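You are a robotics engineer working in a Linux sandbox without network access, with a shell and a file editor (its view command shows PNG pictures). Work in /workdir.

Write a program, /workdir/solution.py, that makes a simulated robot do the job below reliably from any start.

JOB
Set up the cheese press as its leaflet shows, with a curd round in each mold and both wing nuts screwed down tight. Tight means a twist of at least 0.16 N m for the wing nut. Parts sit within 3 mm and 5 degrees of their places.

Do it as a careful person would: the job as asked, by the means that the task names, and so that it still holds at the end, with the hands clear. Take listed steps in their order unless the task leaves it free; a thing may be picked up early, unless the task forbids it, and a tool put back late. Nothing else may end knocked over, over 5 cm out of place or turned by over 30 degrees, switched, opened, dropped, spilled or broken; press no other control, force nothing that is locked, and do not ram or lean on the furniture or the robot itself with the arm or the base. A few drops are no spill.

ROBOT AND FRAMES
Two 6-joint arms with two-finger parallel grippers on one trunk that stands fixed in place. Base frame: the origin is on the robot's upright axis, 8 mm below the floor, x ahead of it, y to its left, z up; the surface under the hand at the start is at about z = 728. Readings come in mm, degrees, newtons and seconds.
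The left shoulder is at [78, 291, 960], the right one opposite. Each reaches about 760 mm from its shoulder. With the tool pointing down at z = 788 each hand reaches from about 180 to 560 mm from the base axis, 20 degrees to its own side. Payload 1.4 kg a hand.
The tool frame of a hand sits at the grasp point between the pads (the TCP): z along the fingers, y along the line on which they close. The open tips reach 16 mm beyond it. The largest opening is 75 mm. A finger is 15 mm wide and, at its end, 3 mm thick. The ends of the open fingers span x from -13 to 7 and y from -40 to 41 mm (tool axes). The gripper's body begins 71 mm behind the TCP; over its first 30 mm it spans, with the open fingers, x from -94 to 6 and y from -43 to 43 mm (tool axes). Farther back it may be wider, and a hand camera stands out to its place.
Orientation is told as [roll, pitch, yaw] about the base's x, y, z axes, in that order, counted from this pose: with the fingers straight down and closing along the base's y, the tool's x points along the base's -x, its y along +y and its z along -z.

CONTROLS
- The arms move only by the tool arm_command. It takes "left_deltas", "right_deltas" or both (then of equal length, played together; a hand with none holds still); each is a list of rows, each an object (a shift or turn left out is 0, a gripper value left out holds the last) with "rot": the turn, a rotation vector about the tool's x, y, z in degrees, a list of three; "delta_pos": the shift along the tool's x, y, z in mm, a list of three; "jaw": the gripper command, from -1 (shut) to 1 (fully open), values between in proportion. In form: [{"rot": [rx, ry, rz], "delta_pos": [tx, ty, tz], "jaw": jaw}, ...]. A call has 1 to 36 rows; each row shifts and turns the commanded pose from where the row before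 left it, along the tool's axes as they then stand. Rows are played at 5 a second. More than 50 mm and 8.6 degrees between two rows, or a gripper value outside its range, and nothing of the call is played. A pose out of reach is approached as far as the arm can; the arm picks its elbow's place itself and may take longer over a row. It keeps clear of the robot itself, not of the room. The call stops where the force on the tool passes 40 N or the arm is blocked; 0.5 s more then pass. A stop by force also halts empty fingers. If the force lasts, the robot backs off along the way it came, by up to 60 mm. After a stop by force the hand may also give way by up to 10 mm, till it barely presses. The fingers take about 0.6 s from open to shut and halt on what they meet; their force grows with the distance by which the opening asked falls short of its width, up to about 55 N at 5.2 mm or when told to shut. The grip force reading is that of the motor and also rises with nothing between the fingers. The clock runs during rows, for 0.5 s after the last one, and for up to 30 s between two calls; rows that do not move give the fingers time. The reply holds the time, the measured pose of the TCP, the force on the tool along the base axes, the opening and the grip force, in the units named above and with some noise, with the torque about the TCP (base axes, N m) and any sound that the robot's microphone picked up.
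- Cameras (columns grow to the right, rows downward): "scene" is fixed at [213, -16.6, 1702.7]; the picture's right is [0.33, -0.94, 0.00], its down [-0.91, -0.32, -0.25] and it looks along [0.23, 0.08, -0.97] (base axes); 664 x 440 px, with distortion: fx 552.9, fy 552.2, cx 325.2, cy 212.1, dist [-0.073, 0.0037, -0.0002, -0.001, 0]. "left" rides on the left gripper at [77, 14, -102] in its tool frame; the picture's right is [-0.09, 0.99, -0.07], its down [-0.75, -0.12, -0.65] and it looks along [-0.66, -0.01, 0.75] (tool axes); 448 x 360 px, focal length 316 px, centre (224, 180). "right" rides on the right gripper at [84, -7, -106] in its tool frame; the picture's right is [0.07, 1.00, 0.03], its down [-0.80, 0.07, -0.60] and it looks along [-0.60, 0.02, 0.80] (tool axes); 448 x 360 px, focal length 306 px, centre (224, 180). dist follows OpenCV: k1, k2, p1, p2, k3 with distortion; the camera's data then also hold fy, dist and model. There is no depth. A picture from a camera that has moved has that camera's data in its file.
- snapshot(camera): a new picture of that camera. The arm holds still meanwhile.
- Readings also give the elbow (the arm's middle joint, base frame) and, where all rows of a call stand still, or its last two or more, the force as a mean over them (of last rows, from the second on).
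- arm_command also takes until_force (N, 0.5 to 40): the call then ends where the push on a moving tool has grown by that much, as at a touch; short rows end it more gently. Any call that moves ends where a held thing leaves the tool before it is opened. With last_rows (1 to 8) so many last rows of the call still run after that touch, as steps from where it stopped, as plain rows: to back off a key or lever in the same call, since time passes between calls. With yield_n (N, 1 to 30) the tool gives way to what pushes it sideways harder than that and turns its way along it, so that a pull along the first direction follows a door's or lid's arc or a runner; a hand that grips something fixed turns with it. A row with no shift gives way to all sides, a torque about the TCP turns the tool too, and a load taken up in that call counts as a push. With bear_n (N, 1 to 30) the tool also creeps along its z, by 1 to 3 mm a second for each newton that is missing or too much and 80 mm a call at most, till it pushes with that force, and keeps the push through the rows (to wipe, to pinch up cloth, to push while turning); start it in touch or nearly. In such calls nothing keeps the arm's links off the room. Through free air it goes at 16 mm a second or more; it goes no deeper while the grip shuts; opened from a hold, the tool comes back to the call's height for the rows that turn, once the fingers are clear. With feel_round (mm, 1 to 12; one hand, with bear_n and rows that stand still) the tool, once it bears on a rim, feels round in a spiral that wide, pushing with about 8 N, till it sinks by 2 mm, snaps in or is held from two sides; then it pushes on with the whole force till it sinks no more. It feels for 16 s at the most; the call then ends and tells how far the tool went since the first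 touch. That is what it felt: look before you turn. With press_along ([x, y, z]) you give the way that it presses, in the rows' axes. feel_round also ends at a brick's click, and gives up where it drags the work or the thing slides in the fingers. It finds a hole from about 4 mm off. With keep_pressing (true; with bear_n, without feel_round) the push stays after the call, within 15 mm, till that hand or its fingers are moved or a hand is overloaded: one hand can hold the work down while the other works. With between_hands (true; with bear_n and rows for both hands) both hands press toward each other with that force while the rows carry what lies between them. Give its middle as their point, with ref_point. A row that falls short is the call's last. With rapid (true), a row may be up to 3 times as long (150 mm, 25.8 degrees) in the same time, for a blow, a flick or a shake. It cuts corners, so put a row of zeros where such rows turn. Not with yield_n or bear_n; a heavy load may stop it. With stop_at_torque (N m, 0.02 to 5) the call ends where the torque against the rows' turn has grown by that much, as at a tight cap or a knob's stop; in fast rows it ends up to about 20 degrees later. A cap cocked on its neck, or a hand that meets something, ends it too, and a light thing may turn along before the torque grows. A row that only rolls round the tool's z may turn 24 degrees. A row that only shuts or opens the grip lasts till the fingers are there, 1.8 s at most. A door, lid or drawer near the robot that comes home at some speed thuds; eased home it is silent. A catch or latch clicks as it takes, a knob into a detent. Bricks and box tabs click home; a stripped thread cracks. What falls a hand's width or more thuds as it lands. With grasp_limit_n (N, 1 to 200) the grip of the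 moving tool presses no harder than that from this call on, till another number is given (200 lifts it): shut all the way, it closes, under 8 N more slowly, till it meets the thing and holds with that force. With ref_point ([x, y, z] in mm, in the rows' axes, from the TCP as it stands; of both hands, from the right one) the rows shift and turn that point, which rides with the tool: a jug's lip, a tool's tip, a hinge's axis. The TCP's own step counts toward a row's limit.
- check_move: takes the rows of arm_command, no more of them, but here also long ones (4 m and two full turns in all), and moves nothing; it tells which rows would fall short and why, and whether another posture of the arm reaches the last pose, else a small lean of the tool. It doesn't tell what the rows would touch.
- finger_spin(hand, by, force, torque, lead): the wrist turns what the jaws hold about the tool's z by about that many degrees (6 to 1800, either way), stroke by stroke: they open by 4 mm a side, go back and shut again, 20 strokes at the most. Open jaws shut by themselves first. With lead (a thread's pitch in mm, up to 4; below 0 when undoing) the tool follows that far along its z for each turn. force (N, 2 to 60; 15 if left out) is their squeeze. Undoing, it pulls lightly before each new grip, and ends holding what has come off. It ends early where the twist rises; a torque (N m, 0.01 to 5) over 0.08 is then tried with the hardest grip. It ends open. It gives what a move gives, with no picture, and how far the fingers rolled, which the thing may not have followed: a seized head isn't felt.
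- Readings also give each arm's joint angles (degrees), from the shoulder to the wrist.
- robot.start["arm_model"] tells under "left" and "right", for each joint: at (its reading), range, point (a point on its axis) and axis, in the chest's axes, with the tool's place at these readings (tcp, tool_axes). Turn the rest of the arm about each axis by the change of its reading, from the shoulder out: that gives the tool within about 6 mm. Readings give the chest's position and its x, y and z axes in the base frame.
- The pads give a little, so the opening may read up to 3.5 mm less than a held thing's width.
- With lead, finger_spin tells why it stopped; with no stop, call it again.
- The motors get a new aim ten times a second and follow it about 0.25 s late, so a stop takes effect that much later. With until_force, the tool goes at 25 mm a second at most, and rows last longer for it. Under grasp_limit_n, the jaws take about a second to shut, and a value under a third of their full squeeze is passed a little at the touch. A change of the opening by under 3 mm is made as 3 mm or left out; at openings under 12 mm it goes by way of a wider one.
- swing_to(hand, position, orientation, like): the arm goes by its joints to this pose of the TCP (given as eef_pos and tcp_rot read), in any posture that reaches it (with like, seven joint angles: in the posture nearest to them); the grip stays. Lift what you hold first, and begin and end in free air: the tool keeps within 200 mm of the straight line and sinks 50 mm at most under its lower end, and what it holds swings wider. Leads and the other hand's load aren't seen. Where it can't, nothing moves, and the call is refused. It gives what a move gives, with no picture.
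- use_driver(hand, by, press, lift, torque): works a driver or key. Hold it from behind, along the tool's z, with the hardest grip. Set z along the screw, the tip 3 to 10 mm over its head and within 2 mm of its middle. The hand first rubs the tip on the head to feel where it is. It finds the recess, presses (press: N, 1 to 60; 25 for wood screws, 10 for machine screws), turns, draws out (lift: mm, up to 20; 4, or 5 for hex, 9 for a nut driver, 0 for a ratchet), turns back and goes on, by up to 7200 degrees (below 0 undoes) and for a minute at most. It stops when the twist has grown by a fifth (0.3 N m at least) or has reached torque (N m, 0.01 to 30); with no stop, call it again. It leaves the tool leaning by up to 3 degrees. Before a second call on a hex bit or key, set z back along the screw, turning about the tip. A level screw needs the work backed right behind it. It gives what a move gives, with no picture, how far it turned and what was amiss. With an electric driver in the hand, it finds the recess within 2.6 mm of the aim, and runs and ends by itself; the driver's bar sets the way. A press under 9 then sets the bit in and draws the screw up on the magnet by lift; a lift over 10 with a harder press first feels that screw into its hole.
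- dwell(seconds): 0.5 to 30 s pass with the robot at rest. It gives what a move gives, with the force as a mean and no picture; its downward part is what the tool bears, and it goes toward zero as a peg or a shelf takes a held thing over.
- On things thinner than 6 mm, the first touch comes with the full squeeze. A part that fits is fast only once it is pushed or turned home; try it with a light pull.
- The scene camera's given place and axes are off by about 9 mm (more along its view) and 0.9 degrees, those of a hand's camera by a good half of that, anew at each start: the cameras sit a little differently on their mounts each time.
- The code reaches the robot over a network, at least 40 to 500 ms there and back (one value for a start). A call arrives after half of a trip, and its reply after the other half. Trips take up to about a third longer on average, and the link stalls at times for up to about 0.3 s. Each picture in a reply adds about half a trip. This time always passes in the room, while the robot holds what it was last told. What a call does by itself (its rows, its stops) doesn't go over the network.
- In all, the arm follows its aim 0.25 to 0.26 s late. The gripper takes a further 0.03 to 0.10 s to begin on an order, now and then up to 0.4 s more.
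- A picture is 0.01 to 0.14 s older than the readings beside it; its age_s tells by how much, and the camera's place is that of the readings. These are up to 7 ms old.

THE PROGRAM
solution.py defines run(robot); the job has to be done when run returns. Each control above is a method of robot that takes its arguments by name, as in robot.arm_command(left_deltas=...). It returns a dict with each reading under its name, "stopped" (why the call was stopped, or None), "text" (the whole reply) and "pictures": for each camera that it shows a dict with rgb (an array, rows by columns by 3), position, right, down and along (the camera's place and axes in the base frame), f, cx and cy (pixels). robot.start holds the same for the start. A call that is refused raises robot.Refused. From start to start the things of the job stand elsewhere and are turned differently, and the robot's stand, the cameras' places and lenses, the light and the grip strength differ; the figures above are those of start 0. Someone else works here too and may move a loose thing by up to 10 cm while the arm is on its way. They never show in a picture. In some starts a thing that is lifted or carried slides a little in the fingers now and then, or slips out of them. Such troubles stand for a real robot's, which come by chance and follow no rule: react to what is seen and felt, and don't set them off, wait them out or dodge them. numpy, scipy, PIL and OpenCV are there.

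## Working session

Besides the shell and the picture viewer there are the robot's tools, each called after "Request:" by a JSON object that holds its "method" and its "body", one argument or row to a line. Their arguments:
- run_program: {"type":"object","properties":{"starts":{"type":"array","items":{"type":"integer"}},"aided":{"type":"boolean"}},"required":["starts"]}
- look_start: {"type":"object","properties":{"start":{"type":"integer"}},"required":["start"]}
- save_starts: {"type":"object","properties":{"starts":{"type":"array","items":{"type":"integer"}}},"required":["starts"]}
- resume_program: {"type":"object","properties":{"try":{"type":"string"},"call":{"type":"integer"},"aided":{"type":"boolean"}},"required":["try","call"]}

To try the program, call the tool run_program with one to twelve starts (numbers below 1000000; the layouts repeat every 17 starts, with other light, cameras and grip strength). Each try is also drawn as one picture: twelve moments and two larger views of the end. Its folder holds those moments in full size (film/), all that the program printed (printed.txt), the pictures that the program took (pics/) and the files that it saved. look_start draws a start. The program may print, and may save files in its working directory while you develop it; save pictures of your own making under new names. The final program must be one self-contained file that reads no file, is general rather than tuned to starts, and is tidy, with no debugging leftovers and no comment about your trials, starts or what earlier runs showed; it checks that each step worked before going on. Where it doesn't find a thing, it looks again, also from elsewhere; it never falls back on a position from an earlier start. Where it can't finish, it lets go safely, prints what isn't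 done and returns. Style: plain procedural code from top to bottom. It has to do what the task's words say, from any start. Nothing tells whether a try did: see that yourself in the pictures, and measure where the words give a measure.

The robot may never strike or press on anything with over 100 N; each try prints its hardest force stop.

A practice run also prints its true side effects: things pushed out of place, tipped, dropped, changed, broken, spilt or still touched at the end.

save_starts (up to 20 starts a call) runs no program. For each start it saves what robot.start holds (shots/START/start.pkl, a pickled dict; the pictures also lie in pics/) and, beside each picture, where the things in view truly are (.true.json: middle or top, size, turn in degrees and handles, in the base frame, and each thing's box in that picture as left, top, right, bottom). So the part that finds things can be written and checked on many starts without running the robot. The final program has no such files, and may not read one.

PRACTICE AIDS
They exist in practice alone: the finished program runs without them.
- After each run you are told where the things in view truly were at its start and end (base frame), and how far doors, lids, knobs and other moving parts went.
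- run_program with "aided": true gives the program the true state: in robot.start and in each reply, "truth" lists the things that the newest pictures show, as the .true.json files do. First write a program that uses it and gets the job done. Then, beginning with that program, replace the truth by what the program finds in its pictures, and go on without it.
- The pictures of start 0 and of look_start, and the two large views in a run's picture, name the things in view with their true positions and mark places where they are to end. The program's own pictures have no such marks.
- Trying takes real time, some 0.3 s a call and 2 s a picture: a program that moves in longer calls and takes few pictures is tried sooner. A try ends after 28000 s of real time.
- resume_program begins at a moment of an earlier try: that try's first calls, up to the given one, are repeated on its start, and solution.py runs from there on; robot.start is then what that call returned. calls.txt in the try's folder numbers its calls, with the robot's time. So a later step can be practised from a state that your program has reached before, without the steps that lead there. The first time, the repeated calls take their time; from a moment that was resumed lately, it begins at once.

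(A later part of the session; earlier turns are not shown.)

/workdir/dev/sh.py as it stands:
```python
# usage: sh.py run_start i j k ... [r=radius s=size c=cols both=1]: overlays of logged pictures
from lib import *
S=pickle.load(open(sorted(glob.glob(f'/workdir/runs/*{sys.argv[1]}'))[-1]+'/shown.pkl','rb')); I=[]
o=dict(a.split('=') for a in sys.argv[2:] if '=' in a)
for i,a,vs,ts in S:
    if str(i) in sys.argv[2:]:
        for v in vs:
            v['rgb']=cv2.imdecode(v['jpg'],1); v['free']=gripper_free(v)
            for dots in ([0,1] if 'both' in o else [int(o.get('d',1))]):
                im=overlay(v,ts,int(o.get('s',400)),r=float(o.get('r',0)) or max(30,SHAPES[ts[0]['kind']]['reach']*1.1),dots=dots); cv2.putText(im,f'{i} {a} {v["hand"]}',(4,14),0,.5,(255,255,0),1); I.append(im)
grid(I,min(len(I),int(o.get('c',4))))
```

View /workdir/dev/v.png

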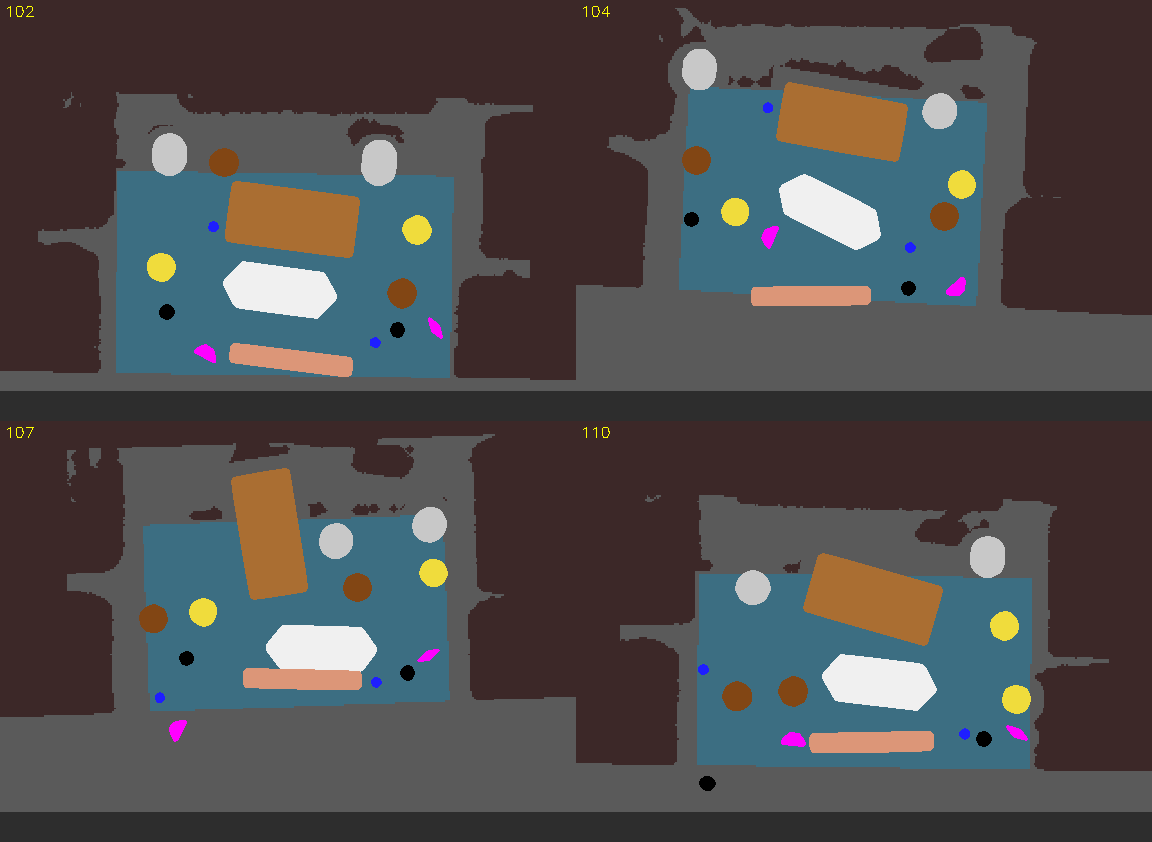

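```bash
cd /workdir; sed -n '/STEP 2/,/STEP 11/p' runs/024_start104/log.txt | grep -v -E ' (still|ck[0-9]|direct|closed) ?' | cut -c1-170
```

```text
[163 292s] STEP 2 ('pan', 0)
[163 292s] take pan [505.0 86.4 738.2] tilt 1 left 93 -14.2 [-0.03 -0.17 -0.99] 
[171 309s] at [0.2 4.8 -1.3]
[175 314s] grip pan [-0.76 -0.32 -0.28] [-0.20 0.01 -0.23] [0.62] [272]
[175 314s] goal left -2.0 [371.4 -0.7 753.8]
[179 322s] sight base [0.9 -0.1 1.5] [0.44 0.66] pan [-0.7 0.3 -2.7] [1.2 0.7 -0.2] [0.53 0.32] [275 240]
[180 324s] lower [0.68 0.76 -0.75] [0.14 0.09 0.18] lead [-0.47 -0.53 0.53] [3.1 -3.4 -0.1]
[182 324s] sight base [-0.49 -0.06 -0.35] [0.49 0.69] pan [-0.2 0.6 -2.4] [2.2 -0.1 0.1] [0.60 0.41] [275 253]
[182 324s] thread [1.1 0.9 16.6] [1.2 0.1 9.8]
[184 330s] lower [0.1 1.6 2.2] [0.02 0.20 -0.05] lead [-0.5 -1.5 0.5] [0.5 -0.6 5.0]
[186 330s] sight base [-0.93 -0.83 -0.77] [0.56 0.70] pan [0.1 1.1 -0.2] [3.1 -1.4 0.3] [0.61 0.41] [275 257]
[186 330s] thread [2.0 1.1 -0.6] [2.1 0.4 4.7]
[188 334s] lower [0.12 -0.28 -0.47] [0.12 0.39 -0.08] lead [-0.6 -1.3 0.5] [0.9 -0.5 1.2]
[190 334s] sight base [-0.59 -0.78 -0.77] [0.58 0.72] pan [-0.6 -0.2 -1.1] [0.45 0.93 -0.34] [0.61 0.40] [266 247]
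[190 334s] thread [0.7 -1.1 -8.3] [1.2 0.3 4.7]
[192 338s] lower [-0.1 -2.4 0.3] [0.04 0.18 0.23] lead [-0.55 0.10 0.53] [0.80 -0.10 1.00]
[194 338s] sight base [-0.31 -0.51 -0.18] [0.52 0.76] pan [-0.36 -0.28 -0.62] [0.03 0.14 -0.13] [0.62 0.40] [263 281]
[194 338s] thread [-0.6 -1.1 -22.8] [0.0 -2.1 -8.4]
[195 341s] lower [0.8 -1.4 0.4] [-0.06 -0.23 0.41] lead [-1.1 1.0 0.5] [-3.0 5.0 -1.7]
[196 343s] lower [0.1 -0.9 1.1] [-0.16 -0.25 0.31] lead [-1.1 1.5 0.5] [0.8 -0.3 2.4]
[197 345s] lower [-0.30 -0.86 0.47] [-0.32 -0.29 0.42] lead [-0.9 2.0 0.5] [0.6 -0.7 1.4]
[198 347s] lower [-0.4 -0.5 1.5] [-0.17 -0.22 0.45] lead [-0.7 2.3 0.5] [-0.1 0.5 1.6]
[199 350s] lower [-0.7 -0.1 1.4] [-0.24 -0.31 0.10] lead [-0.3 2.3 0.5] [0.5 -0.2 1.6]
[200 351s] lower [-0.8 -0.1 2.5] [-0.33 -0.39 0.11] lead [0.2 2.4 0.5] [0.4 0.7 1.6]
[205 357s] SET pan 0 [0.92 0.64 0.10] 0.97 [0.69 0.55] [309 409] 0.98
[205 357s] STEP 3 ('curd', 33.8)
[205 357s] take curd [468.4 214.4 745.6] tilt 2 left 11 -5.3 [0.03 0.01 -1.00] 
[213 372s] at [1.3 0.1 1.8]
[217 377s] grip curd [-0.39 0.20 0.20] [-0.23 0.72 0.49] [0.78] [44]
[217 377s] goal left -1.6 [370.4 31.0 760.7]
[221 387s] sight base [1.1 2.0 0.7] [0.59 0.56] curd [-0.55 0.18 0.08] [-0.25 -0.03 -0.69] [0.77 0.45] [46 41]
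[222 391s] lower [-0.1 1.6 1.7] [0.10 -0.03 -0.27] lead [0.0 -1.1 -1.2] [-1.4 0.7 0.8]
[224 394s] lower [-0.2 0.2 1.5] [-0.09 -0.13 -0.04] lead [0.2 -1.2 -1.2] [-0.6 -0.6 1.7]
[226 394s] sight base [-0.5 -1.4 -0.0] [0.68 0.55] curd [-0.8 1.5 0.4] [0.96 0.47 -0.51] [0.71 0.44] [44 38]
[226 394s] settle [2.8 0.7 1.0]
[228 398s] lower [0.1 0.9 1.1] [0.11 0.05 -0.11] lead [0.1 -1.7 -1.2] [-1.6 1.2 0.7]
[230 398s] sight base [-0.22 -0.23 -0.08] [0.71 0.55] curd [0.11 -0.82 -0.50] [-0.72 -0.22 -0.36] [0.72 0.45] [44 28]
[230 398s] settle [-0.52 0.62 -0.34]
[235 404s] SET curd 33.80 [0.37 0.66 -0.16] 0.66 [0.73 0.51] [79 71] 0.44
[235 404s] STEP 4 ('curd', -33.8)
[235 404s] take curd [513.8 -163.4 745.0] tilt 2 right 11 -5.5 [0.04 0.00 -1.00] 
[241 417s] at [1.1 0.7 0.8]
[244 424s] MISHAP the curd slipped out of the fingers
[302 522s] review [0.33 -0.17 -0.90] 0.67
[312 546s] SET pan 0 [0.84 0.86 0.10] 1.19 [0.50 0.57 0.56 0.55] [312 337 342 317] 0.60
[312 546s] SET curd 33.80 [0.09 0.62 0.02] 0.88 [0.62 0.65 0.61 0.60] [79 79 79 77] 0.64
[312 546s] SET curd -33.80 [0.0 0.2 -3.2] 1.45 [0.17 0.17 0.15 0.16] [63 72 72 75] 0.08
[312 546s] STEP 5 ('curd', -33.8)
[312 546s] take curd [499.0 -169.5 745.0] tilt 2 right 11 -5.4 [0.03 -0.01 -1.00] 
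[319 578s] at [-2.3 0.2 -1.9]
[323 583s] grip curd [-0.21 -0.02 0.73] [0.09 0.67 -0.35] [0.77] [55]
[323 583s] goal right -1.6 [371.0 -36.2 761.0]
[327 594s] sight base [0.3 0.8 1.1] [0.60 0.51] curd [0.75 0.82 -0.40] [0.44 -0.39 0.19] [0.73 0.41] [55 43]
[328 598s] lower [-0.3 -0.8 2.0] [0.15 -0.09 -0.01] lead [0.2 0.5 -1.4] [0.3 0.0 1.2]
[330 602s] lower [0.0 -1.5 2.2] [0.14 -0.42 -0.48] lead [0.2 1.4 -1.4] [0.50 -0.70 -0.10]
[332 602s] sight base [-0.62 0.18 0.01] [0.68 0.52] curd [-0.15 0.16 0.38] [-0.02 -0.26 0.51] [0.70 0.49] [54 31]
[332 602s] settle [-0.0 -1.9 1.6]
[334 606s] lower [0.5 0.5 1.6] [0.19 0.02 -0.16] lead [-0.1 1.1 -1.4] [-1.4 -0.3 1.2]
[336 606s] sight base [-0.07 0.19 0.13] [0.68 0.52] curd [-0.21 -0.55 0.46] [-0.64 -0.13 0.76] [0.67 0.50] [52 27]
[336 606s] settle [-0.2 0.7 1.0]
[341 611s] SET curd -33.80 [0.61 0.47 -0.00] 0.24 [0.70 0.57] [78 65] 0.73
[341 611s] STEP 6 ('mold', 33.8)
[341 611s] take mold [706.1 273.9 749.9] tilt 15 left 5 -9.8 [0.68 -0.22 -0.70] 
[349 627s] at [-2.3 -0.7 2.2]
[353 633s] grip mold [-1.9 -0.1 0.2] [-0.0 -1.1 0.3] [0.79] [38]
[353 633s] goal left -2.1 [371.2 31.0 758.3]
[358 648s] sight base [0.7 0.1 -1.3] [0.72 0.62] mold [-2.1 -1.1 -0.2] [-0.38 -0.25 0.07] [0.76 0.52] [38 54]
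[359 652s] lower [7.4 -0.2 -1.1] [0.60 0.19 0.47] lead [-2.1 0.1 0.8] [-2.6 3.6 1.3]
[361 652s] sight base [-0.31 -0.17 -0.22] [0.67 0.62] mold [-0.13 -0.11 -0.13] [0.21 -0.51 -0.04] [0.75 0.55] [37 54]
[361 652s] thread [7.5 -0.4 8.0]
[363 656s] lower [0.7 -1.9 3.6] [0.26 -0.13 0.24] lead [-2.5 1.3 0.8] [-0.6 0.8 2.1]
[365 656s] sight base [0.44 -0.79 0.30] [0.56 0.61] mold [0.06 -0.19 -0.22] [0.01 0.40 -0.04] [0.77 0.59] [37 57]
[365 656s] thread [1.4 -1.7 -5.0]
[366 659s] lower [-0.1 -0.7 3.0] [-0.01 0.15 0.35] lead [-2.4 1.7 0.8] [1.1 0.7 2.9]
[368 663s] lower [-0.3 -0.5 2.7] [-0.07 0.11 0.42] lead [-2.3 2.0 0.8] [-0.3 0.3 1.5]
[370 663s] sight base [0.3 -1.1 -0.1] [0.55 0.61] mold [-0.26 -0.29 -0.31] [-0.30 0.40 0.06] [0.74 0.60] [20 48]
[370 663s] settle [0.6 0.0 1.4]
[375 668s] SET mold 33.80 [-0.37 0.25 -0.76] 1.79 [0.72 0.55] [81 90] 0.33
[375 668s] STEP 7 ('mold', -33.8)
[375 668s] take mold [637.1 -126.5 753.0] tilt 5 right 7 -9.3 [0.54 0.21 -0.81] 
[382 683s] at [-0.6 -1.6 -0.0]
[386 688s] grip mold [-1.4 0.4 -0.6] [-0.2 -1.1 0.3] [0.76] [80]
[386 688s] goal right -3.6 [371.0 -36.5 757.5]
[390 699s] sight base [0.19 -0.53 -0.81] [0.56 0.59] mold [-0.38 -0.37 -0.57] [0.34 0.54 0.05] [0.70 0.63] [81 74]
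[391 702s] lower [2.8 -3.2 3.6] [0.98 -0.70 -0.38] lead [-2.0 2.1 -2.1] [-1.00 -0.30 0.40]
[393 702s] sight base [-0.82 0.96 0.85] [0.57 0.60] mold [-0.19 -0.44 -0.41] [-0.50 0.26 0.19] [0.73 0.66] [80 71]
[393 702s] thread [1.3 -4.0 11.3]
[395 706s] lower [-0.2 -1.8 1.8] [0.77 -0.78 -0.26] lead [-1.9 3.2 -2.1] [0.1 -0.5 1.4]
[397 706s] sight base [-0.10 -0.21 -0.11] [0.60 0.57] mold [-0.30 0.36 -0.45] [0.65 0.33 -0.04] [0.74 0.69] [75 63]
[397 706s] thread [0.4 -1.6 -6.6]
[398 709s] lower [0.9 1.0 1.2] [1.00 -0.53 -0.24] lead [-2.4 2.6 -2.1] [0.3 -0.4 1.5]
[400 713s] lower [1.2 0.7 1.8] [0.99 -0.44 -0.06] lead [-3.1 2.2 -2.1] [-0.9 0.1 1.5]
[402 713s] sight base [0.57 -0.18 0.68] [0.60 0.57] mold [0.22 -0.05 -0.28] [0.06 -0.15 -0.06] [0.73 0.35] [68 55]
[402 713s] settle [1.3 1.0 -0.2]
[404 717s] lower [0.6 0.1 2.3] [0.70 -0.38 -0.06] lead [-3.5 2.1 -2.1] [-0.3 0.4 1.1]
[406 717s] sight base [0.18 -0.40 0.01] [0.56 0.58] mold [-0.39 -0.01 -0.40] [-0.05 0.26 0.06] [0.69 0.38] [69 57]
[406 717s] settle [1.0 0.7 0.9]
[408 721s] lower [0.3 0.3 2.1] [0.58 -0.25 0.15] lead [-3.7 1.9 -2.1] [0.4 -1.0 1.4]
[410 721s] sight base [0.23 -0.34 0.04] [0.52 0.57] mold [-0.27 0.02 -0.32] [0.21 0.11 -0.08] [0.67 0.38] [69 57]
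[410 721s] settle [0.68 0.88 0.69]
[415 726s] SET mold -33.80 [1.0 2.3 0.7] 0.69 [0.56 0.50] [80 85] 0.20
[415 726s] STEP 8 ('follower', 33.8)
[415 726s] take follower [554.3 279.0 746.5] tilt 1 left 11 -3.8 [0.02 0.00 -1.00] 
[423 744s] at [1.0 -1.4 -2.1]
[427 750s] grip follower [2.2 0.2 -0.2] [-0.2 1.7 0.0] [0.72] [66]
[427 750s] goal left -1.6 [370.8 29.8 797.1]
[431 762s] sight base [-0.4 2.5 -0.2] [0.61 0.52] follower [-0.25 -0.22 -0.65] [-1.7 -1.0 -0.0] [0.76 0.45] [68 67]
[432 765s] lower [3.2 0.7 1.7] [0.26 -0.06 0.05] lead [-2.1 -0.5 -1.2] [-6.3 5.0 -0.9]
[434 765s] sight base [0.35 0.59 -0.35] [0.62 0.55] follower [-0.54 0.47 0.21] [-0.03 0.26 -0.02] [0.71 0.52] [68 68]
[434 765s] thread [3.4 1.7 11.2]
[436 769s] lower [-2.3 -1.8 3.4] [-0.13 -0.40 0.09] lead [-0.7 0.5 -1.2] [0.2 -0.1 1.8]
[438 769s] sight base [-0.4 -1.7 0.5] [0.62 0.51] follower [-0.21 0.04 -0.46] [0.22 0.16 0.04] [0.69 0.43] [69 48]
[438 769s] thread [-0.4 -1.9 -5.7]
[439 772s] lower [0.4 0.2 1.3] [-0.04 -0.17 0.13] lead [-1.0 0.4 -1.2] [-1.5 2.1 0.7]
[441 775s] lower [0.1 0.2 3.4] [-0.05 -0.19 0.13] lead [-1.0 0.3 -1.2] [-0.5 1.2 1.6]
[443 775s] sight base [-0.27 -0.17 -0.02] [0.62 0.52] follower [-0.10 0.21 -0.13] [-0.00 -0.06 -0.01] [0.68 0.24] [40 18]
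[443 775s] settle [0.4 -0.0 2.3]
[448 781s] SET follower 33.80 [-0.4 -0.5 1.3] 1.69 [0.65 0.37] [66 40] 0.77
[448 781s] STEP 9 ('follower', -33.8)
[448 781s] take follower [461.4 -133.6 747.0] tilt 0 right 11 -3.3 [0.01 0.00 -1.00] 
[455 795s] at [-1.0 -0.2 0.9]
[459 800s] grip follower [0.26 0.38 -0.13] [-0.78 -0.53 -0.03] [0.79] [65]
[459 800s] goal right -1.7 [369.9 -35.7 798.3]
[463 810s] sight base [2.8 -0.9 -0.9] [0.69 0.57] follower [-0.08 -0.44 0.49] [0.10 -0.06 0.08] [0.76 0.47] [64 68]
[464 813s] lower [1.7 -3.6 2.3] [0.36 -0.69 0.29] lead [-1.2 2.1 -1.6] [-0.4 0.0 1.7]
[466 813s] sight base [-0.40 0.28 -0.40] [0.59 0.58] follower [-0.30 -0.12 0.10] [-0.09 0.32 -0.00] [0.75 0.41] [64 63]
[466 813s] thread [1.1 -3.7 11.8]
[468 817s] lower [-0.2 -1.3 8.1] [0.26 -0.55 -0.28] lead [-1.0 2.9 -1.6] [3.6 3.5 8.2]
[471 819s] sight base [-1.5 1.1 0.6] [0.62 0.58] follower [1.3 0.8 0.4] [1.6 -2.3 -0.0] [0.75 0.36] [63 61]
[471 819s] thread [-3.1 -0.3 6.3]
[473 824s] lower [1.4 0.4 0.5] [0.66 -0.42 -0.24] lead [-1.9 2.6 -1.6] [0.60 -0.90 0.90]
[475 824s] sight base [0.94 -0.40 -0.14] [0.59 0.57] follower [0.51 0.01 0.08] [0.28 -0.73 0.04] [0.72 0.50] [59 35]
[475 824s] thread [1.7 0.8 -7.5]
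[476 826s] lower [-0.5 0.6 -1.0] [0.45 -0.54 0.21] lead [-1.5 2.3 -1.6] [-4.6 -4.0 1.0]
[478 830s] lower [1.3 -0.5 0.9] [0.50 -0.56 -0.08] lead [-2.3 2.6 -1.6] [0.5 1.5 2.0]
[480 830s] sight base [0.49 -0.41 -0.13] [0.63 0.59] follower [0.39 0.69 0.16] [1.3 -1.0 0.0] [0.57 0.22] [53 5]
[480 830s] settle [2.5 -0.5 0.3]
[482 834s] lower [0.4 -0.1 2.5] [0.60 -0.86 -0.23] lead [-2.6 2.6 -1.6] [-0.7 -0.1 1.9]
[484 834s] sight base [-0.03 0.15 -0.03] [0.65 0.57] follower [0.01 0.29 0.34] [0.43 -0.00 0.04] [0.66 0.38] [39 6]
[484 834s] settle [0.5 -0.1 1.9]
[489 839s] SET follower -33.80 [0.7 -0.2 1.7] 1.71 [0.56 0.43] [73 37] 0.84
[489 839s] STEP 10 ('bar', 0)
[489 839s] take bar [369.6 239.6 735.0] tilt 2 left 22 -9.5 [0.04 -0.01 -1.00] 
[497 854s] at [-0.8 1.9 -1.0]
[501 858s] grip bar [0.69 -0.45 0.29] [0.75 0.02 0.35] [0.79] [84]
[501 858s] goal left -3.1 [371.4 -3.0 837.5]
[505 867s] sight base [-2.1 0.4 -1.5] [0.83 0.63] bar [-0.41 0.11 -0.13] [-0.07 0.57 0.03] [0.72 0.58] [83 72]
[506 870s] lower [-0.6 -0.9 -6.8] [0.43 0.51 0.11] lead [0.4 0.7 2.1] [5.7 -5.5 0.9]
[508 870s] sight base [1.0 0.1 0.5] [0.75 0.65] bar [-0.40 0.38 -0.39] [0.21 -0.37 0.01] [0.71 0.54] [83 102]
[508 870s] thread [-0.6 0.5 9.2] [-0.6 0.7 7.1]
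[510 875s] lower [0.6 -0.6 -4.4] [0.38 0.30 0.11] lead [0.1 1.0 2.1] [4.9 -5.2 1.2]
[512 875s] sight base [0.49 0.35 -0.27] [0.81 0.71] bar [-0.59 0.16 -0.06] [0.2 1.3 -0.0] [0.75 0.58] [80 115]
[512 875s] thread [0.1 0.7 -12.0] [0.63 0.19 0.79]
[514 879s] lower [-0.9 -1.4 7.4] [-0.60 -0.63 0.44] lead [0.6 1.8 2.1] [4.4 -3.8 2.4]
[517 880s] sight base [-0.96 -0.31 -0.17] [0.82 0.67] bar [-0.12 0.63 -0.14] [-0.67 -0.22 -0.22] [0.77 0.57] [80 117]
[517 880s] thread [0.5 -0.5 -5.9] [1.4 0.3 11.5]
[519 885s] lower [-0.2 0.0 1.9] [-0.23 -0.51 0.11] lead [0.7 1.8 2.1] [0.00 -0.80 0.80]
[521 885s] sight base [0.27 -0.12 -0.08] [0.77 0.63] bar [-0.41 0.41 -0.38] [-0.01 0.17 0.03] [0.77 0.58] [76 114]
[521 885s] thread [-0.3 1.1 -21.9] [0.4 0.6 -6.5]
[522 888s] lower [1.3 0.6 0.7] [0.09 -0.23 0.04] lead [-0.1 1.5 2.1] [-4.5 5.8 -2.5]
[523 890s] lower [-0.5 -0.2 2.9] [-0.01 -0.46 -0.05] lead [0.2 1.6 2.1] [0.7 0.0 1.4]
[524 892s] lower [0.0 0.1 4.2] [-0.31 -0.64 -0.06] lead [0.1 1.5 2.1] [-0.40 0.90 0.90]
[526 895s] lower [-0.7 0.2 4.2] [-0.28 -0.47 0.03] lead [0.5 1.4 2.1] [0.2 0.5 1.3]
[528 895s] sight base [-0.00 0.23 0.10] [0.76 0.55] bar [-0.12 0.80 -0.66] [0.07 0.71 -0.04] [0.75 0.54] [71 119]
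[528 895s] settle [0.0 0.0 2.5]
[533 901s] SET bar 0 [-0.2 -2.9 13.4] 3.79 [0.36 0.41] [79 131] 0.75
[533 901s] MISHAP the bar did not stay at its place
[591 1001s] review [1.3 0.3 0.6] 0.58
[601 1028s] SET follower 33.80 [-0.3 0.1 1.6] 2.12 [0.32 0.31 0.28 0.07] [51 44 45 42] 0.67
[601 1028s] SET follower -33.80 [0.5 -0.5 2.0] 1.06 [0.34 0.19 0.29 0.11] [45 48 46 45] 0.65
[601 1028s] STEP 11 ('follower', 33.8)
```

```bash
cd /workdir; sed -n '/STEP 11/,$p' runs/024_start107/log.txt | grep -v -E ' (ck[0-9]|direct|lower|sight) ?' | cut -c1-170; cd dev; python sh.py 024_start104 528 533 s=450 c=4
```

```text
[480 672s] STEP 11 ('spring', -84.4)
[480 672s] take spring [386.3 -147.3 745.6] tilt 1 right 11 -8.8 [0.01 -0.00 -1.00] 
[483 681s] still spring [0.21 -0.19 -0.09] [0.64 0.61 0.64 0.66 0.64 0.69 0.67] 53
[485 683s] still spring [0.31 0.28 -0.28] [0.60 0.65 0.66 0.64 0.68 0.69 0.61] 53
[487 686s] at [-0.3 -0.3 1.5]
[488 688s] closed spring 15.20 16.69
[491 690s] grip spring [-0.43 -0.01 0.30] [0.1 -1.6 0.0] [0.61] [23]
[491 690s] goal right -3.4 [389.9 -86.0 861.1]
[499 706s] thread [-0.6 0.1 7.7]
[504 710s] thread [3.2 0.2 11.1]
[508 714s] thread [1.3 -0.8 -7.3]
[515 721s] SET spring -84.40 [-1.7 -0.8 0.9] 0.45 [0.70 0.45] [50 50] 0.33
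[515 721s] STEP 12 ('washer', 84.4)
[515 721s] take washer [426.0 169.1 737.6] tilt 2 left 9 -5.0 [0.05 0.03 -1.00] 
[518 730s] still washer [2.0 -0.3 -0.2] [0.70 0.72 0.69 0.72 0.70 0.70 0.74] 59
[520 732s] still washer [-0.15 -0.20 -0.97] [0.72 0.68 0.72 0.72 0.70 0.77 0.76] 58
[523 736s] at [0.4 0.9 -2.1]
[524 738s] closed washer 22.20 23.56
[527 740s] grip washer [-2.2 -0.6 0.4] [0.4 -1.8 -0.2] [0.67] [39]
[527 740s] goal left -2.0 [387.1 80.9 885.5]
[534 753s] thread [-0.9 0.1 8.5]
[539 758s] thread [-0.2 2.6 9.7]
[544 763s] thread [-0.4 1.3 12.4]
[548 766s] thread [0.9 1.0 -5.7]
[555 774s] SET washer 84.40 [0.68 -0.50 0.05] 0.26 [0.55 0.42] [53 49] 0.35
[555 774s] STEP 13 ('washer', -84.4)
[555 774s] take washer [401.7 -199.6 737.0] tilt 1 right 10 -6.5 [-0.00 0.01 -1.00] 
[558 783s] still washer [0.5 -1.1 -0.5] [0.78 0.78 0.73 0.75 0.78 0.73 0.82] 58
[560 785s] still washer [0.29 -0.04 -0.38] [0.78 0.72 0.75 0.78 0.74 0.83 0.76] 58
[561 786s] at [-0.6 -1.1 0.2]
[562 788s] closed washer 21.10 23.56
[565 791s] grip washer [0.53 0.41 0.48] [-0.2 1.3 0.1] [0.72] [40]
[565 791s] goal right -2.4 [389.6 -85.3 885.6]
[573 806s] thread [-0.2 -0.0 8.8]
[577 810s] thread [-0.1 -0.1 -7.1]
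[584 816s] SET washer -84.40 [-0.18 -0.49 -0.34] 1.02 [0.65 0.39] [52 51] 0.54
[584 816s] STEP 14 ('nut', 84.4)
[584 816s] take nut [430.7 -234.4 743.8] tilt 1 right 5 -6.7 [0.37 0.21 -0.90] 
[587 825s] still nut [-0.04 -0.43 -0.72] [0.56 0.54 0.48 0.52 0.48 0.46 0.45] 91
[589 827s] still nut [0.21 0.16 -0.41] [0.55 0.48 0.53 0.48 0.46 0.46 0.50] 91
[591 830s] at [-1.5 -0.6 0.7]
[592 831s] closed nut 38.60 39.26
[595 834s] grip nut [0.14 0.43 0.50] [-0.04 -0.54 -0.11] [0.59] [78]
[595 834s] spots nut -3 [384.0 180.0]
[597 841s] grip nut [-0.01 -0.04 0.36] [0.22 -0.17 0.56] [0.54] [78]
[606 850s] moved nut [-1.4 1.1 1.7] [0.53 -0.05 -0.26] [0.43 0.47] [91 7]
[606 850s] take nut [382.6 181.1 745.4] tilt 1 left 10 -4.4 [0.00 0.01 -1.00] 
[609 858s] still nut [-0.5 -2.0 0.1] [0.44 0.34 0.22] 94
[615 873s] take nut [385.1 178.7 743.6] tilt 2 left 10 -4.4 [-0.04 -0.01 -1.00] 
[617 879s] still nut [0.46 -0.43 0.01] [0.45 0.57 0.51 0.56] 94
[619 880s] still nut [0.79 -0.04 0.14] [0.46 0.57 0.50 0.56 0.51] 93
[620 882s] at [-0.14 0.66 -0.02]
[621 884s] closed nut 38.60 39.26
[624 887s] grip nut [-0.19 -0.22 0.01] [0.23 0.33 0.17] [0.50] [80]
[624 887s] goal left -2.2 [387.4 80.3 901.1]
[632 902s] turn [-0.6 0.1 -2.4] [-4.3 2.2 0.6] [0.26 0.07 0.08]
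[633 906s] turn [-0.6 0.4 -2.5] [0.9 -0.6 4.6] [0.04 0.03 0.05]
[634 910s] turn [0.0 0.4 -2.6] [2.9 -0.8 1.6] [-0.05 -0.01 0.09]
[637 911s] catch [1.0 0.1 -3.1]
[642 915s] SET nut 84.40 [1.0 -0.1 0.7] 1.30 [0.57 0.30] [90 93] 0.72
[642 915s] STEP 15 ('nut', 84.4)
[645 923s] stroke 215 91 [84.4 1.2 169.3] 0.49 0.42
[649 936s] twist 46 168.04 0.08 [3.4 -3.9 0.4] [0.9 1.2 -1.1] 38.20
[650 937s] twist 35 168.00 0.09 [3.0 -2.1 -0.1] [1.2 0.0 -1.2] 38.20
[655 946s] stroke 215 216 [84.6 0.4 167.9] 0.53 0.45
[658 952s] twist 171 167.85 0.07 [-4.1 3.1 -0.1] [-0.37 -0.66 -0.86] 38.20
[659 955s] twist 126 167.69 0.04 [3.7 -3.6 1.7] [0.24 0.75 -0.51] 38.20
[660 958s] twist 81 167.53 0.04 [4.3 -3.9 0.7] [-0.06 0.71 -0.53] 38.20
[661 960s] twist 36 167.37 0.08 [4.1 -2.5 -0.1] [1.1 0.7 -0.8] 38.20
[662 962s] twist 35 167.36 0.09 [1.8 -1.5 0.7] [0.41 0.32 -0.47] 38.20
[667 970s] stroke 215 216 [85.1 0.9 167.6] 0.54 0.41
[670 976s] twist 171 167.21 0.06 [-6.0 3.7 0.0] [-0.7 -2.2 -0.0] 38.20
[671 979s] twist 126 167.05 0.08 [4.7 -3.7 1.8] [0.2 -2.0 0.0] 38.20
[672 981s] twist 81 166.89 0.06 [4.9 -2.2 1.4] [1.1 -1.6 -0.1] 38.20
[673 984s] twist 36 166.73 0.09 [3.4 -1.8 1.0] [1.5 -1.2 -0.3] 38.20
[674 985s] twist 35 166.73 0.08 [-2.6 2.3 -0.2] [1.5 -1.2 -0.3] 38.20
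[679 994s] stroke 215 216 [84.8 0.5 167.1] 0.51 0.44
[682 1000s] twist 171 166.57 0.06 [-4.9 2.1 0.3] [0.0 -2.2 -1.0] 38.20
[683 1002s] twist 126 166.41 0.06 [5.0 -4.2 1.1] [0.2 -1.2 -1.0] 38.20
[684 1005s] twist 81 166.25 0.04 [3.8 -2.8 0.0] [0.3 -1.2 -1.2] 38.20
[685 1008s] twist 36 166.09 0.10 [2.7 -2.9 0.0] [0.9 -1.6 -1.0] 38.20
[686 1009s] twist 35 166.09 0.06 [0.1 2.0 -0.3] [0.8 -0.4 -1.3] 38.20
[691 1018s] stroke 215 215 [85.1 0.5 166.3] 0.48 0.47
[694 1024s] twist 170 165.93 0.10 [-5.3 4.9 -2.5] [-0.3 -1.8 -0.6] 38.20
[695 1026s] twist 125 165.77 0.07 [6.0 -3.4 1.2] [0.8 -1.4 -0.5] 38.20
[696 1029s] twist 80 165.61 0.07 [4.4 -3.1 0.5] [0.93 -0.82 -0.47] 38.20
[697 1032s] twist 35 165.45 0.09 [3.7 -2.0 -0.3] [1.5 -0.9 -0.6] 38.20
[702 1041s] stroke 215 216 [85.2 0.6 165.7] 0.50 0.49
[705 1046s] twist 171 165.30 0.09 [-6.3 3.4 -0.2] [-0.5 -1.8 -0.4] 38.20
[706 1049s] twist 126 165.14 0.06 [4.8 -3.3 2.0] [0.4 -1.1 -0.2] 38.20
[707 1052s] twist 81 164.98 0.06 [4.3 -2.8 0.9] [0.90 -0.73 -0.43] 38.20
[708 1055s] twist 36 164.82 0.10 [3.2 -2.4 0.7] [1.0 -1.0 -0.5] 38.20
[709 1056s] twist 35 164.82 0.09 [5.0 -1.3 -0.1] [0.86 -0.06 -0.59] 38.20
[714 1065s] stroke 215 217 [85.0 0.7 165.3] 0.52 0.51
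[717 1070s] twist 172 164.66 0.07 [-6.0 4.1 0.6] [-0.5 -2.4 -0.7] 38.20
[718 1073s] twist 127 164.50 0.04 [6.2 -2.7 1.3] [0.3 -1.6 -0.6] 38.20
[719 1076s] twist 82 164.34 0.04 [4.3 -1.7 0.1] [0.4 -1.5 -0.6] 38.20
[720 1079s] twist 37 164.18 0.06 [3.4 -3.0 -0.4] [1.2 -1.1 -0.9] 38.20
[721 1080s] twist 35 164.17 0.07 [2.2 -1.7 0.4] [1.3 -1.6 -0.9] 38.20
[726 1089s] stroke 215 216 [85.4 0.5 164.1] 0.50 0.46
[729 1093s] twist 198 164.11 0.08 [-4.1 2.6 0.0] [-1.3 -0.9 2.2] 38.20
[730 1095s] twist 180 164.05 0.05 [-4.5 3.4 0.5] [-1.0 -1.1 2.2] 38.20
[731 1097s] twist 162 163.98 0.07 [-3.7 3.1 0.1] [-0.7 -1.5 2.1] 38.20
[732 1098s] twist 144 163.92 0.07 [-6.1 4.2 0.2] [-0.1 -1.5 1.9] 38.20
[733 1100s] twist 126 163.86 0.02 [4.6 -2.8 0.7] [-0.1 -1.4 2.2] 38.20
[734 1102s] twist 108 163.79 0.05 [4.6 -2.1 0.8] [0.5 -1.4 2.1] 38.20
[735 1104s] twist 90 163.73 0.07 [4.1 -1.5 0.6] [0.8 -1.3 2.0] 38.20
[736 1106s] twist 72 163.67 0.07 [4.2 -2.1 0.9] [0.7 -1.1 2.1] 38.20
[737 1107s] twist 54 163.60 0.05 [4.4 -2.3 1.8] [1.1 -0.8 2.1] 38.20
[738 1109s] twist 36 163.54 0.12 [3.2 -1.9 0.5] [0.9 -1.0 2.1] 38.20
[739 1110s] twist 35 163.54 0.06 [2.8 -2.2 1.1] [0.8 -1.1 1.9] 38.20
[744 1119s] stroke 215 216 [85.3 0.6 163.9] 0.53 0.47
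[747 1124s] twist 198 163.47 0.08 [-6.0 4.3 0.3] [-1.0 -2.2 0.5] 38.20
[748 1125s] twist 180 163.41 0.10 [-6.5 3.9 0.7] [-0.4 -2.3 0.4] 38.20
[749 1127s] twist 162 163.35 0.05 [-6.0 5.0 -0.1] [-0.0 -2.5 0.3] 38.20
[750 1129s] twist 144 163.28 0.10 [0.10 0.40 0.10] [0.1 -2.5 0.4] 38.20
[751 1131s] twist 126 163.22 0.08 [5.4 -2.9 2.0] [0.3 -2.5 0.5] 38.20
[752 1132s] twist 108 163.16 0.06 [3.1 -1.5 0.6] [0.6 -2.2 0.7] 38.20
[753 1134s] twist 90 163.09 0.07 [5.2 -3.1 1.9] [0.7 -2.2 0.5] 38.20
[754 1136s] twist 72 163.03 0.05 [4.4 -1.8 0.8] [0.9 -2.0 0.8] 38.20
[755 1138s] twist 54 162.97 0.12 [4.3 -1.5 0.5] [0.8 -1.8 0.4] 38.20
[756 1140s] twist 36 162.90 0.08 [3.2 -2.0 0.8] [0.8 -1.9 0.3] 38.20
[757 1141s] twist 35 162.90 0.09 [5.4 -1.1 -0.1] [0.9 -2.1 0.3] 38.20
[762 1150s] stroke 215 216 [85.3 0.8 163.3] 0.50 0.44
[765 1154s] twist 198 162.84 0.04 [-5.1 2.8 -0.5] [-0.9 -1.9 -0.0] 38.20
[766 1156s] twist 180 162.77 0.12 [-6.1 3.4 -0.3] [-0.8 -2.3 -0.3] 38.20
[767 1158s] twist 162 162.71 0.06 [-5.9 3.9 0.4] [-0.3 -2.4 -0.3] 38.20
[768 1160s] twist 144 162.65 0.09 [-1.2 1.5 -0.1] [0.1 -2.3 -0.3] 38.20
[769 1161s] twist 126 162.58 0.09 [6.1 -4.2 1.3] [0.4 -2.2 -0.1] 38.20
[770 1163s] twist 108 162.52 0.06 [3.6 -2.2 -0.4] [0.8 -2.1 -0.1] 38.20
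[771 1165s] twist 90 162.46 0.14 [4.9 -2.8 1.3] [0.8 -1.9 -0.2] 38.20
[772 1167s] twist 72 162.39 0.36 [3.0 -1.4 0.8] [1.1 -1.6 -0.4] 38.20
[773 1168s] twist 66 162.37 0.35 [5.9 -3.2 0.4] [-0.0 -2.4 -0.2] 38.20
[774 1169s] twist 60 162.35 0.45 [4.9 -3.1 0.5] [-0.64 0.98 -0.15] 38.20
[777 1173s] STEP 16 ('nut', -84.4)
[777 1173s] take nut [307.8 186.2 730.2] tilt 88 left 73 -3.3 [0.03 -0.05 -1.00] 
[779 1178s] still nut [1.4 0.5 0.6] [0.51 0.54 0.48 0.45 0.46 0.50 0.59] 89
[781 1180s] still nut [-0.71 0.31 0.01] [0.53 0.48 0.44 0.47 0.50 0.55 0.54] 90
[782 1182s] at [-0.82 -0.30 -0.19]
[783 1188s] closed nut 12.90 10.31
[786 1190s] grip nut [-5.6 0.9 -2.0] [-1.4 -7.7 -1.9] [0.32] [40]
[788 1195s] grip nut [0.45 0.26 0.25] [-0.09 -0.21 0.15] [0.31] [40]
[790 1199s] still nut [-0.9 1.7 0.7] [0.32 0.21] 28
[791 1199s] grip nut [-2.3 -0.8 2.9] [3.4 -11.5 -0.4] [0.37] [41]
[793 1201s] still nut [-1.0 2.9 1.2] [0.39 0.31] 26
[795 1203s] still nut [-0.76 -0.09 -0.32] [0.38 0.35 0.29] 19
[797 1205s] grip nut [0.42 0.06 0.12] [0.03 -0.15 -0.14] [0.40] [43]
[799 1206s] still nut [-0.30 -0.10 0.04] [0.39 0.30] 23
[799 1206s] MISHAP the hands could not pass the nut
[805 1215s] grip nut [0.41 -0.01 0.07] [0.12 -0.28 -0.17] [0.34] [44]
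[805 1215s] spots nut -inf [396.0 192.0]
[805 1215s] MISHAP no free way for the left arm
[850 1287s] review [-9.3 -1.9 -1.1] 0.59
[860 1316s] SET washer 84.40 [-0.06 -0.28 0.38] 0.62 [0.45 0.36 0.41 0.33] [37 38 37 37] 0.50
[860 1316s] SET washer -84.40 [0.35 -0.04 0.20] 1.97 [0.38 0.00 0.00 0.49] [23 0 0 50] 0.56
[860 1316s] SET nut -84.40 [-0.5 -0.8 1.8] 2.41 [0.16 0.00 0.06 0.26] [7 0 8 91] 0.35
[860 1316s] STEP 17 ('nut', -84.4)
[860 1316s] take nut [400.9 116.8 742.4] tilt 89 left 44 -18.3 [0.58 -0.61 -0.54] 
[862 1336s] still nut [0.49 0.12 -0.28] [0.47 0.00 0.46 0.46 0.46 0.45 0.46] 85
[864 1337s] still nut [0.29 -0.36 -0.53] [0.00 0.46 0.46 0.45 0.45 0.45 0.52] 80
[867 1341s] at [0.2 2.8 -0.7]
[868 1343s] closed nut 9.80 10.31
[871 1346s] grip nut [-0.22 0.12 0.12] [-0.47 -0.03 0.07] [0.42] [38]
[873 1357s] grip nut [1.1 -0.2 -1.3] [-1.2 9.7 0.6] [0.49] [35]
[875 1360s] still nut [-0.6 -1.2 -0.6] [0.46 0.26] 41
[876 1360s] grip nut [0.09 -0.00 -0.06] [0.37 0.46 -0.27] [0.48] [34]
[878 1362s] still nut [-1.0 -0.4 -0.4] [0.49 0.23] 42
[879 1362s] grip nut [-0.06 0.01 -0.02] [0.22 0.03 -0.23] [0.49] [34]
[881 1363s] still nut [-1.4 -0.9 -0.5] [0.49 0.27] 41
[881 1363s] MISHAP the hands could not pass the nut
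[886 1369s] grip nut [-1.1 0.4 2.2] [3.3 1.0 0.2] [0.53] [37]
[886 1369s] spots nut -inf [396.0 -204.0]
[889 1384s] grip nut [-0.41 -0.01 0.23] [-0.4 -2.1 0.2] [0.52] [37]
[898 1394s] moved nut [11.2 11.5 29.2] [-0.3 -2.2 4.7] [0.30 0.00] [69 0]
[904 1413s] MISHAP a nut is not where it was
[952 1486s] review [0.4 -0.1 1.0] 0.64
[962 1507s] SET washer 84.40 [0.27 -0.83 0.17] 1.19 [0.51 0.40 0.00 0.37] [28 41 0 42] 0.46
[962 1507s] SET washer -84.40 [0.1 1.3 1.1] 1.58 [0.40 0.00 0.52 0.49] [46 0 13 50] 0.53
[962 1507s] SET nut -84.40 [0.6 1.0 -3.2] 0.45 [0.14 0.00 0.12 0.08] [86 0 28 86] 0.44
[962 1507s] STEP 18 ('nut', -84.4)
[962 1507s] take nut [392.8 114.4 744.6] tilt 18 left 35 -17.0 [-0.12 -0.58 -0.81] 
[964 1524s] still nut [1.0 -0.7 -0.5] [0.50 0.34 0.33 0.35 0.27 0.33 0.42] 86
[966 1525s] still nut [-0.0 0.3 -1.2] [0.32 0.35 0.34 0.25 0.33 0.45 0.47] 85
[969 1529s] at [2.8 -0.1 -5.0]
[970 1531s] closed nut 15.20 15.21
[973 1534s] grip nut [-1.5 -0.6 -0.3] [0.6 -1.5 -1.9] [0.42] [78]
[973 1534s] spots nut -5 [396.0 -192.0]
[976 1554s] grip nut [5.0 0.6 0.6] [-0.8 17.4 1.2] [0.58] [78]
[976 1554s] MISHAP the left arm does not reach
[982 1560s] grip nut [-0.00 0.48 0.07] [-0.68 -0.07 -0.37] [0.57] [79]
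[982 1560s] spots nut -4 [444.0 180.0]
[985 1573s] grip nut [-0.01 0.03 0.08] [-0.22 -0.25 0.28] [0.51] [78]
[994 1583s] moved nut [-1.5 0.1 0.1] [-0.04 -0.15 -0.49] [0.55 0.00] [99 0]
```

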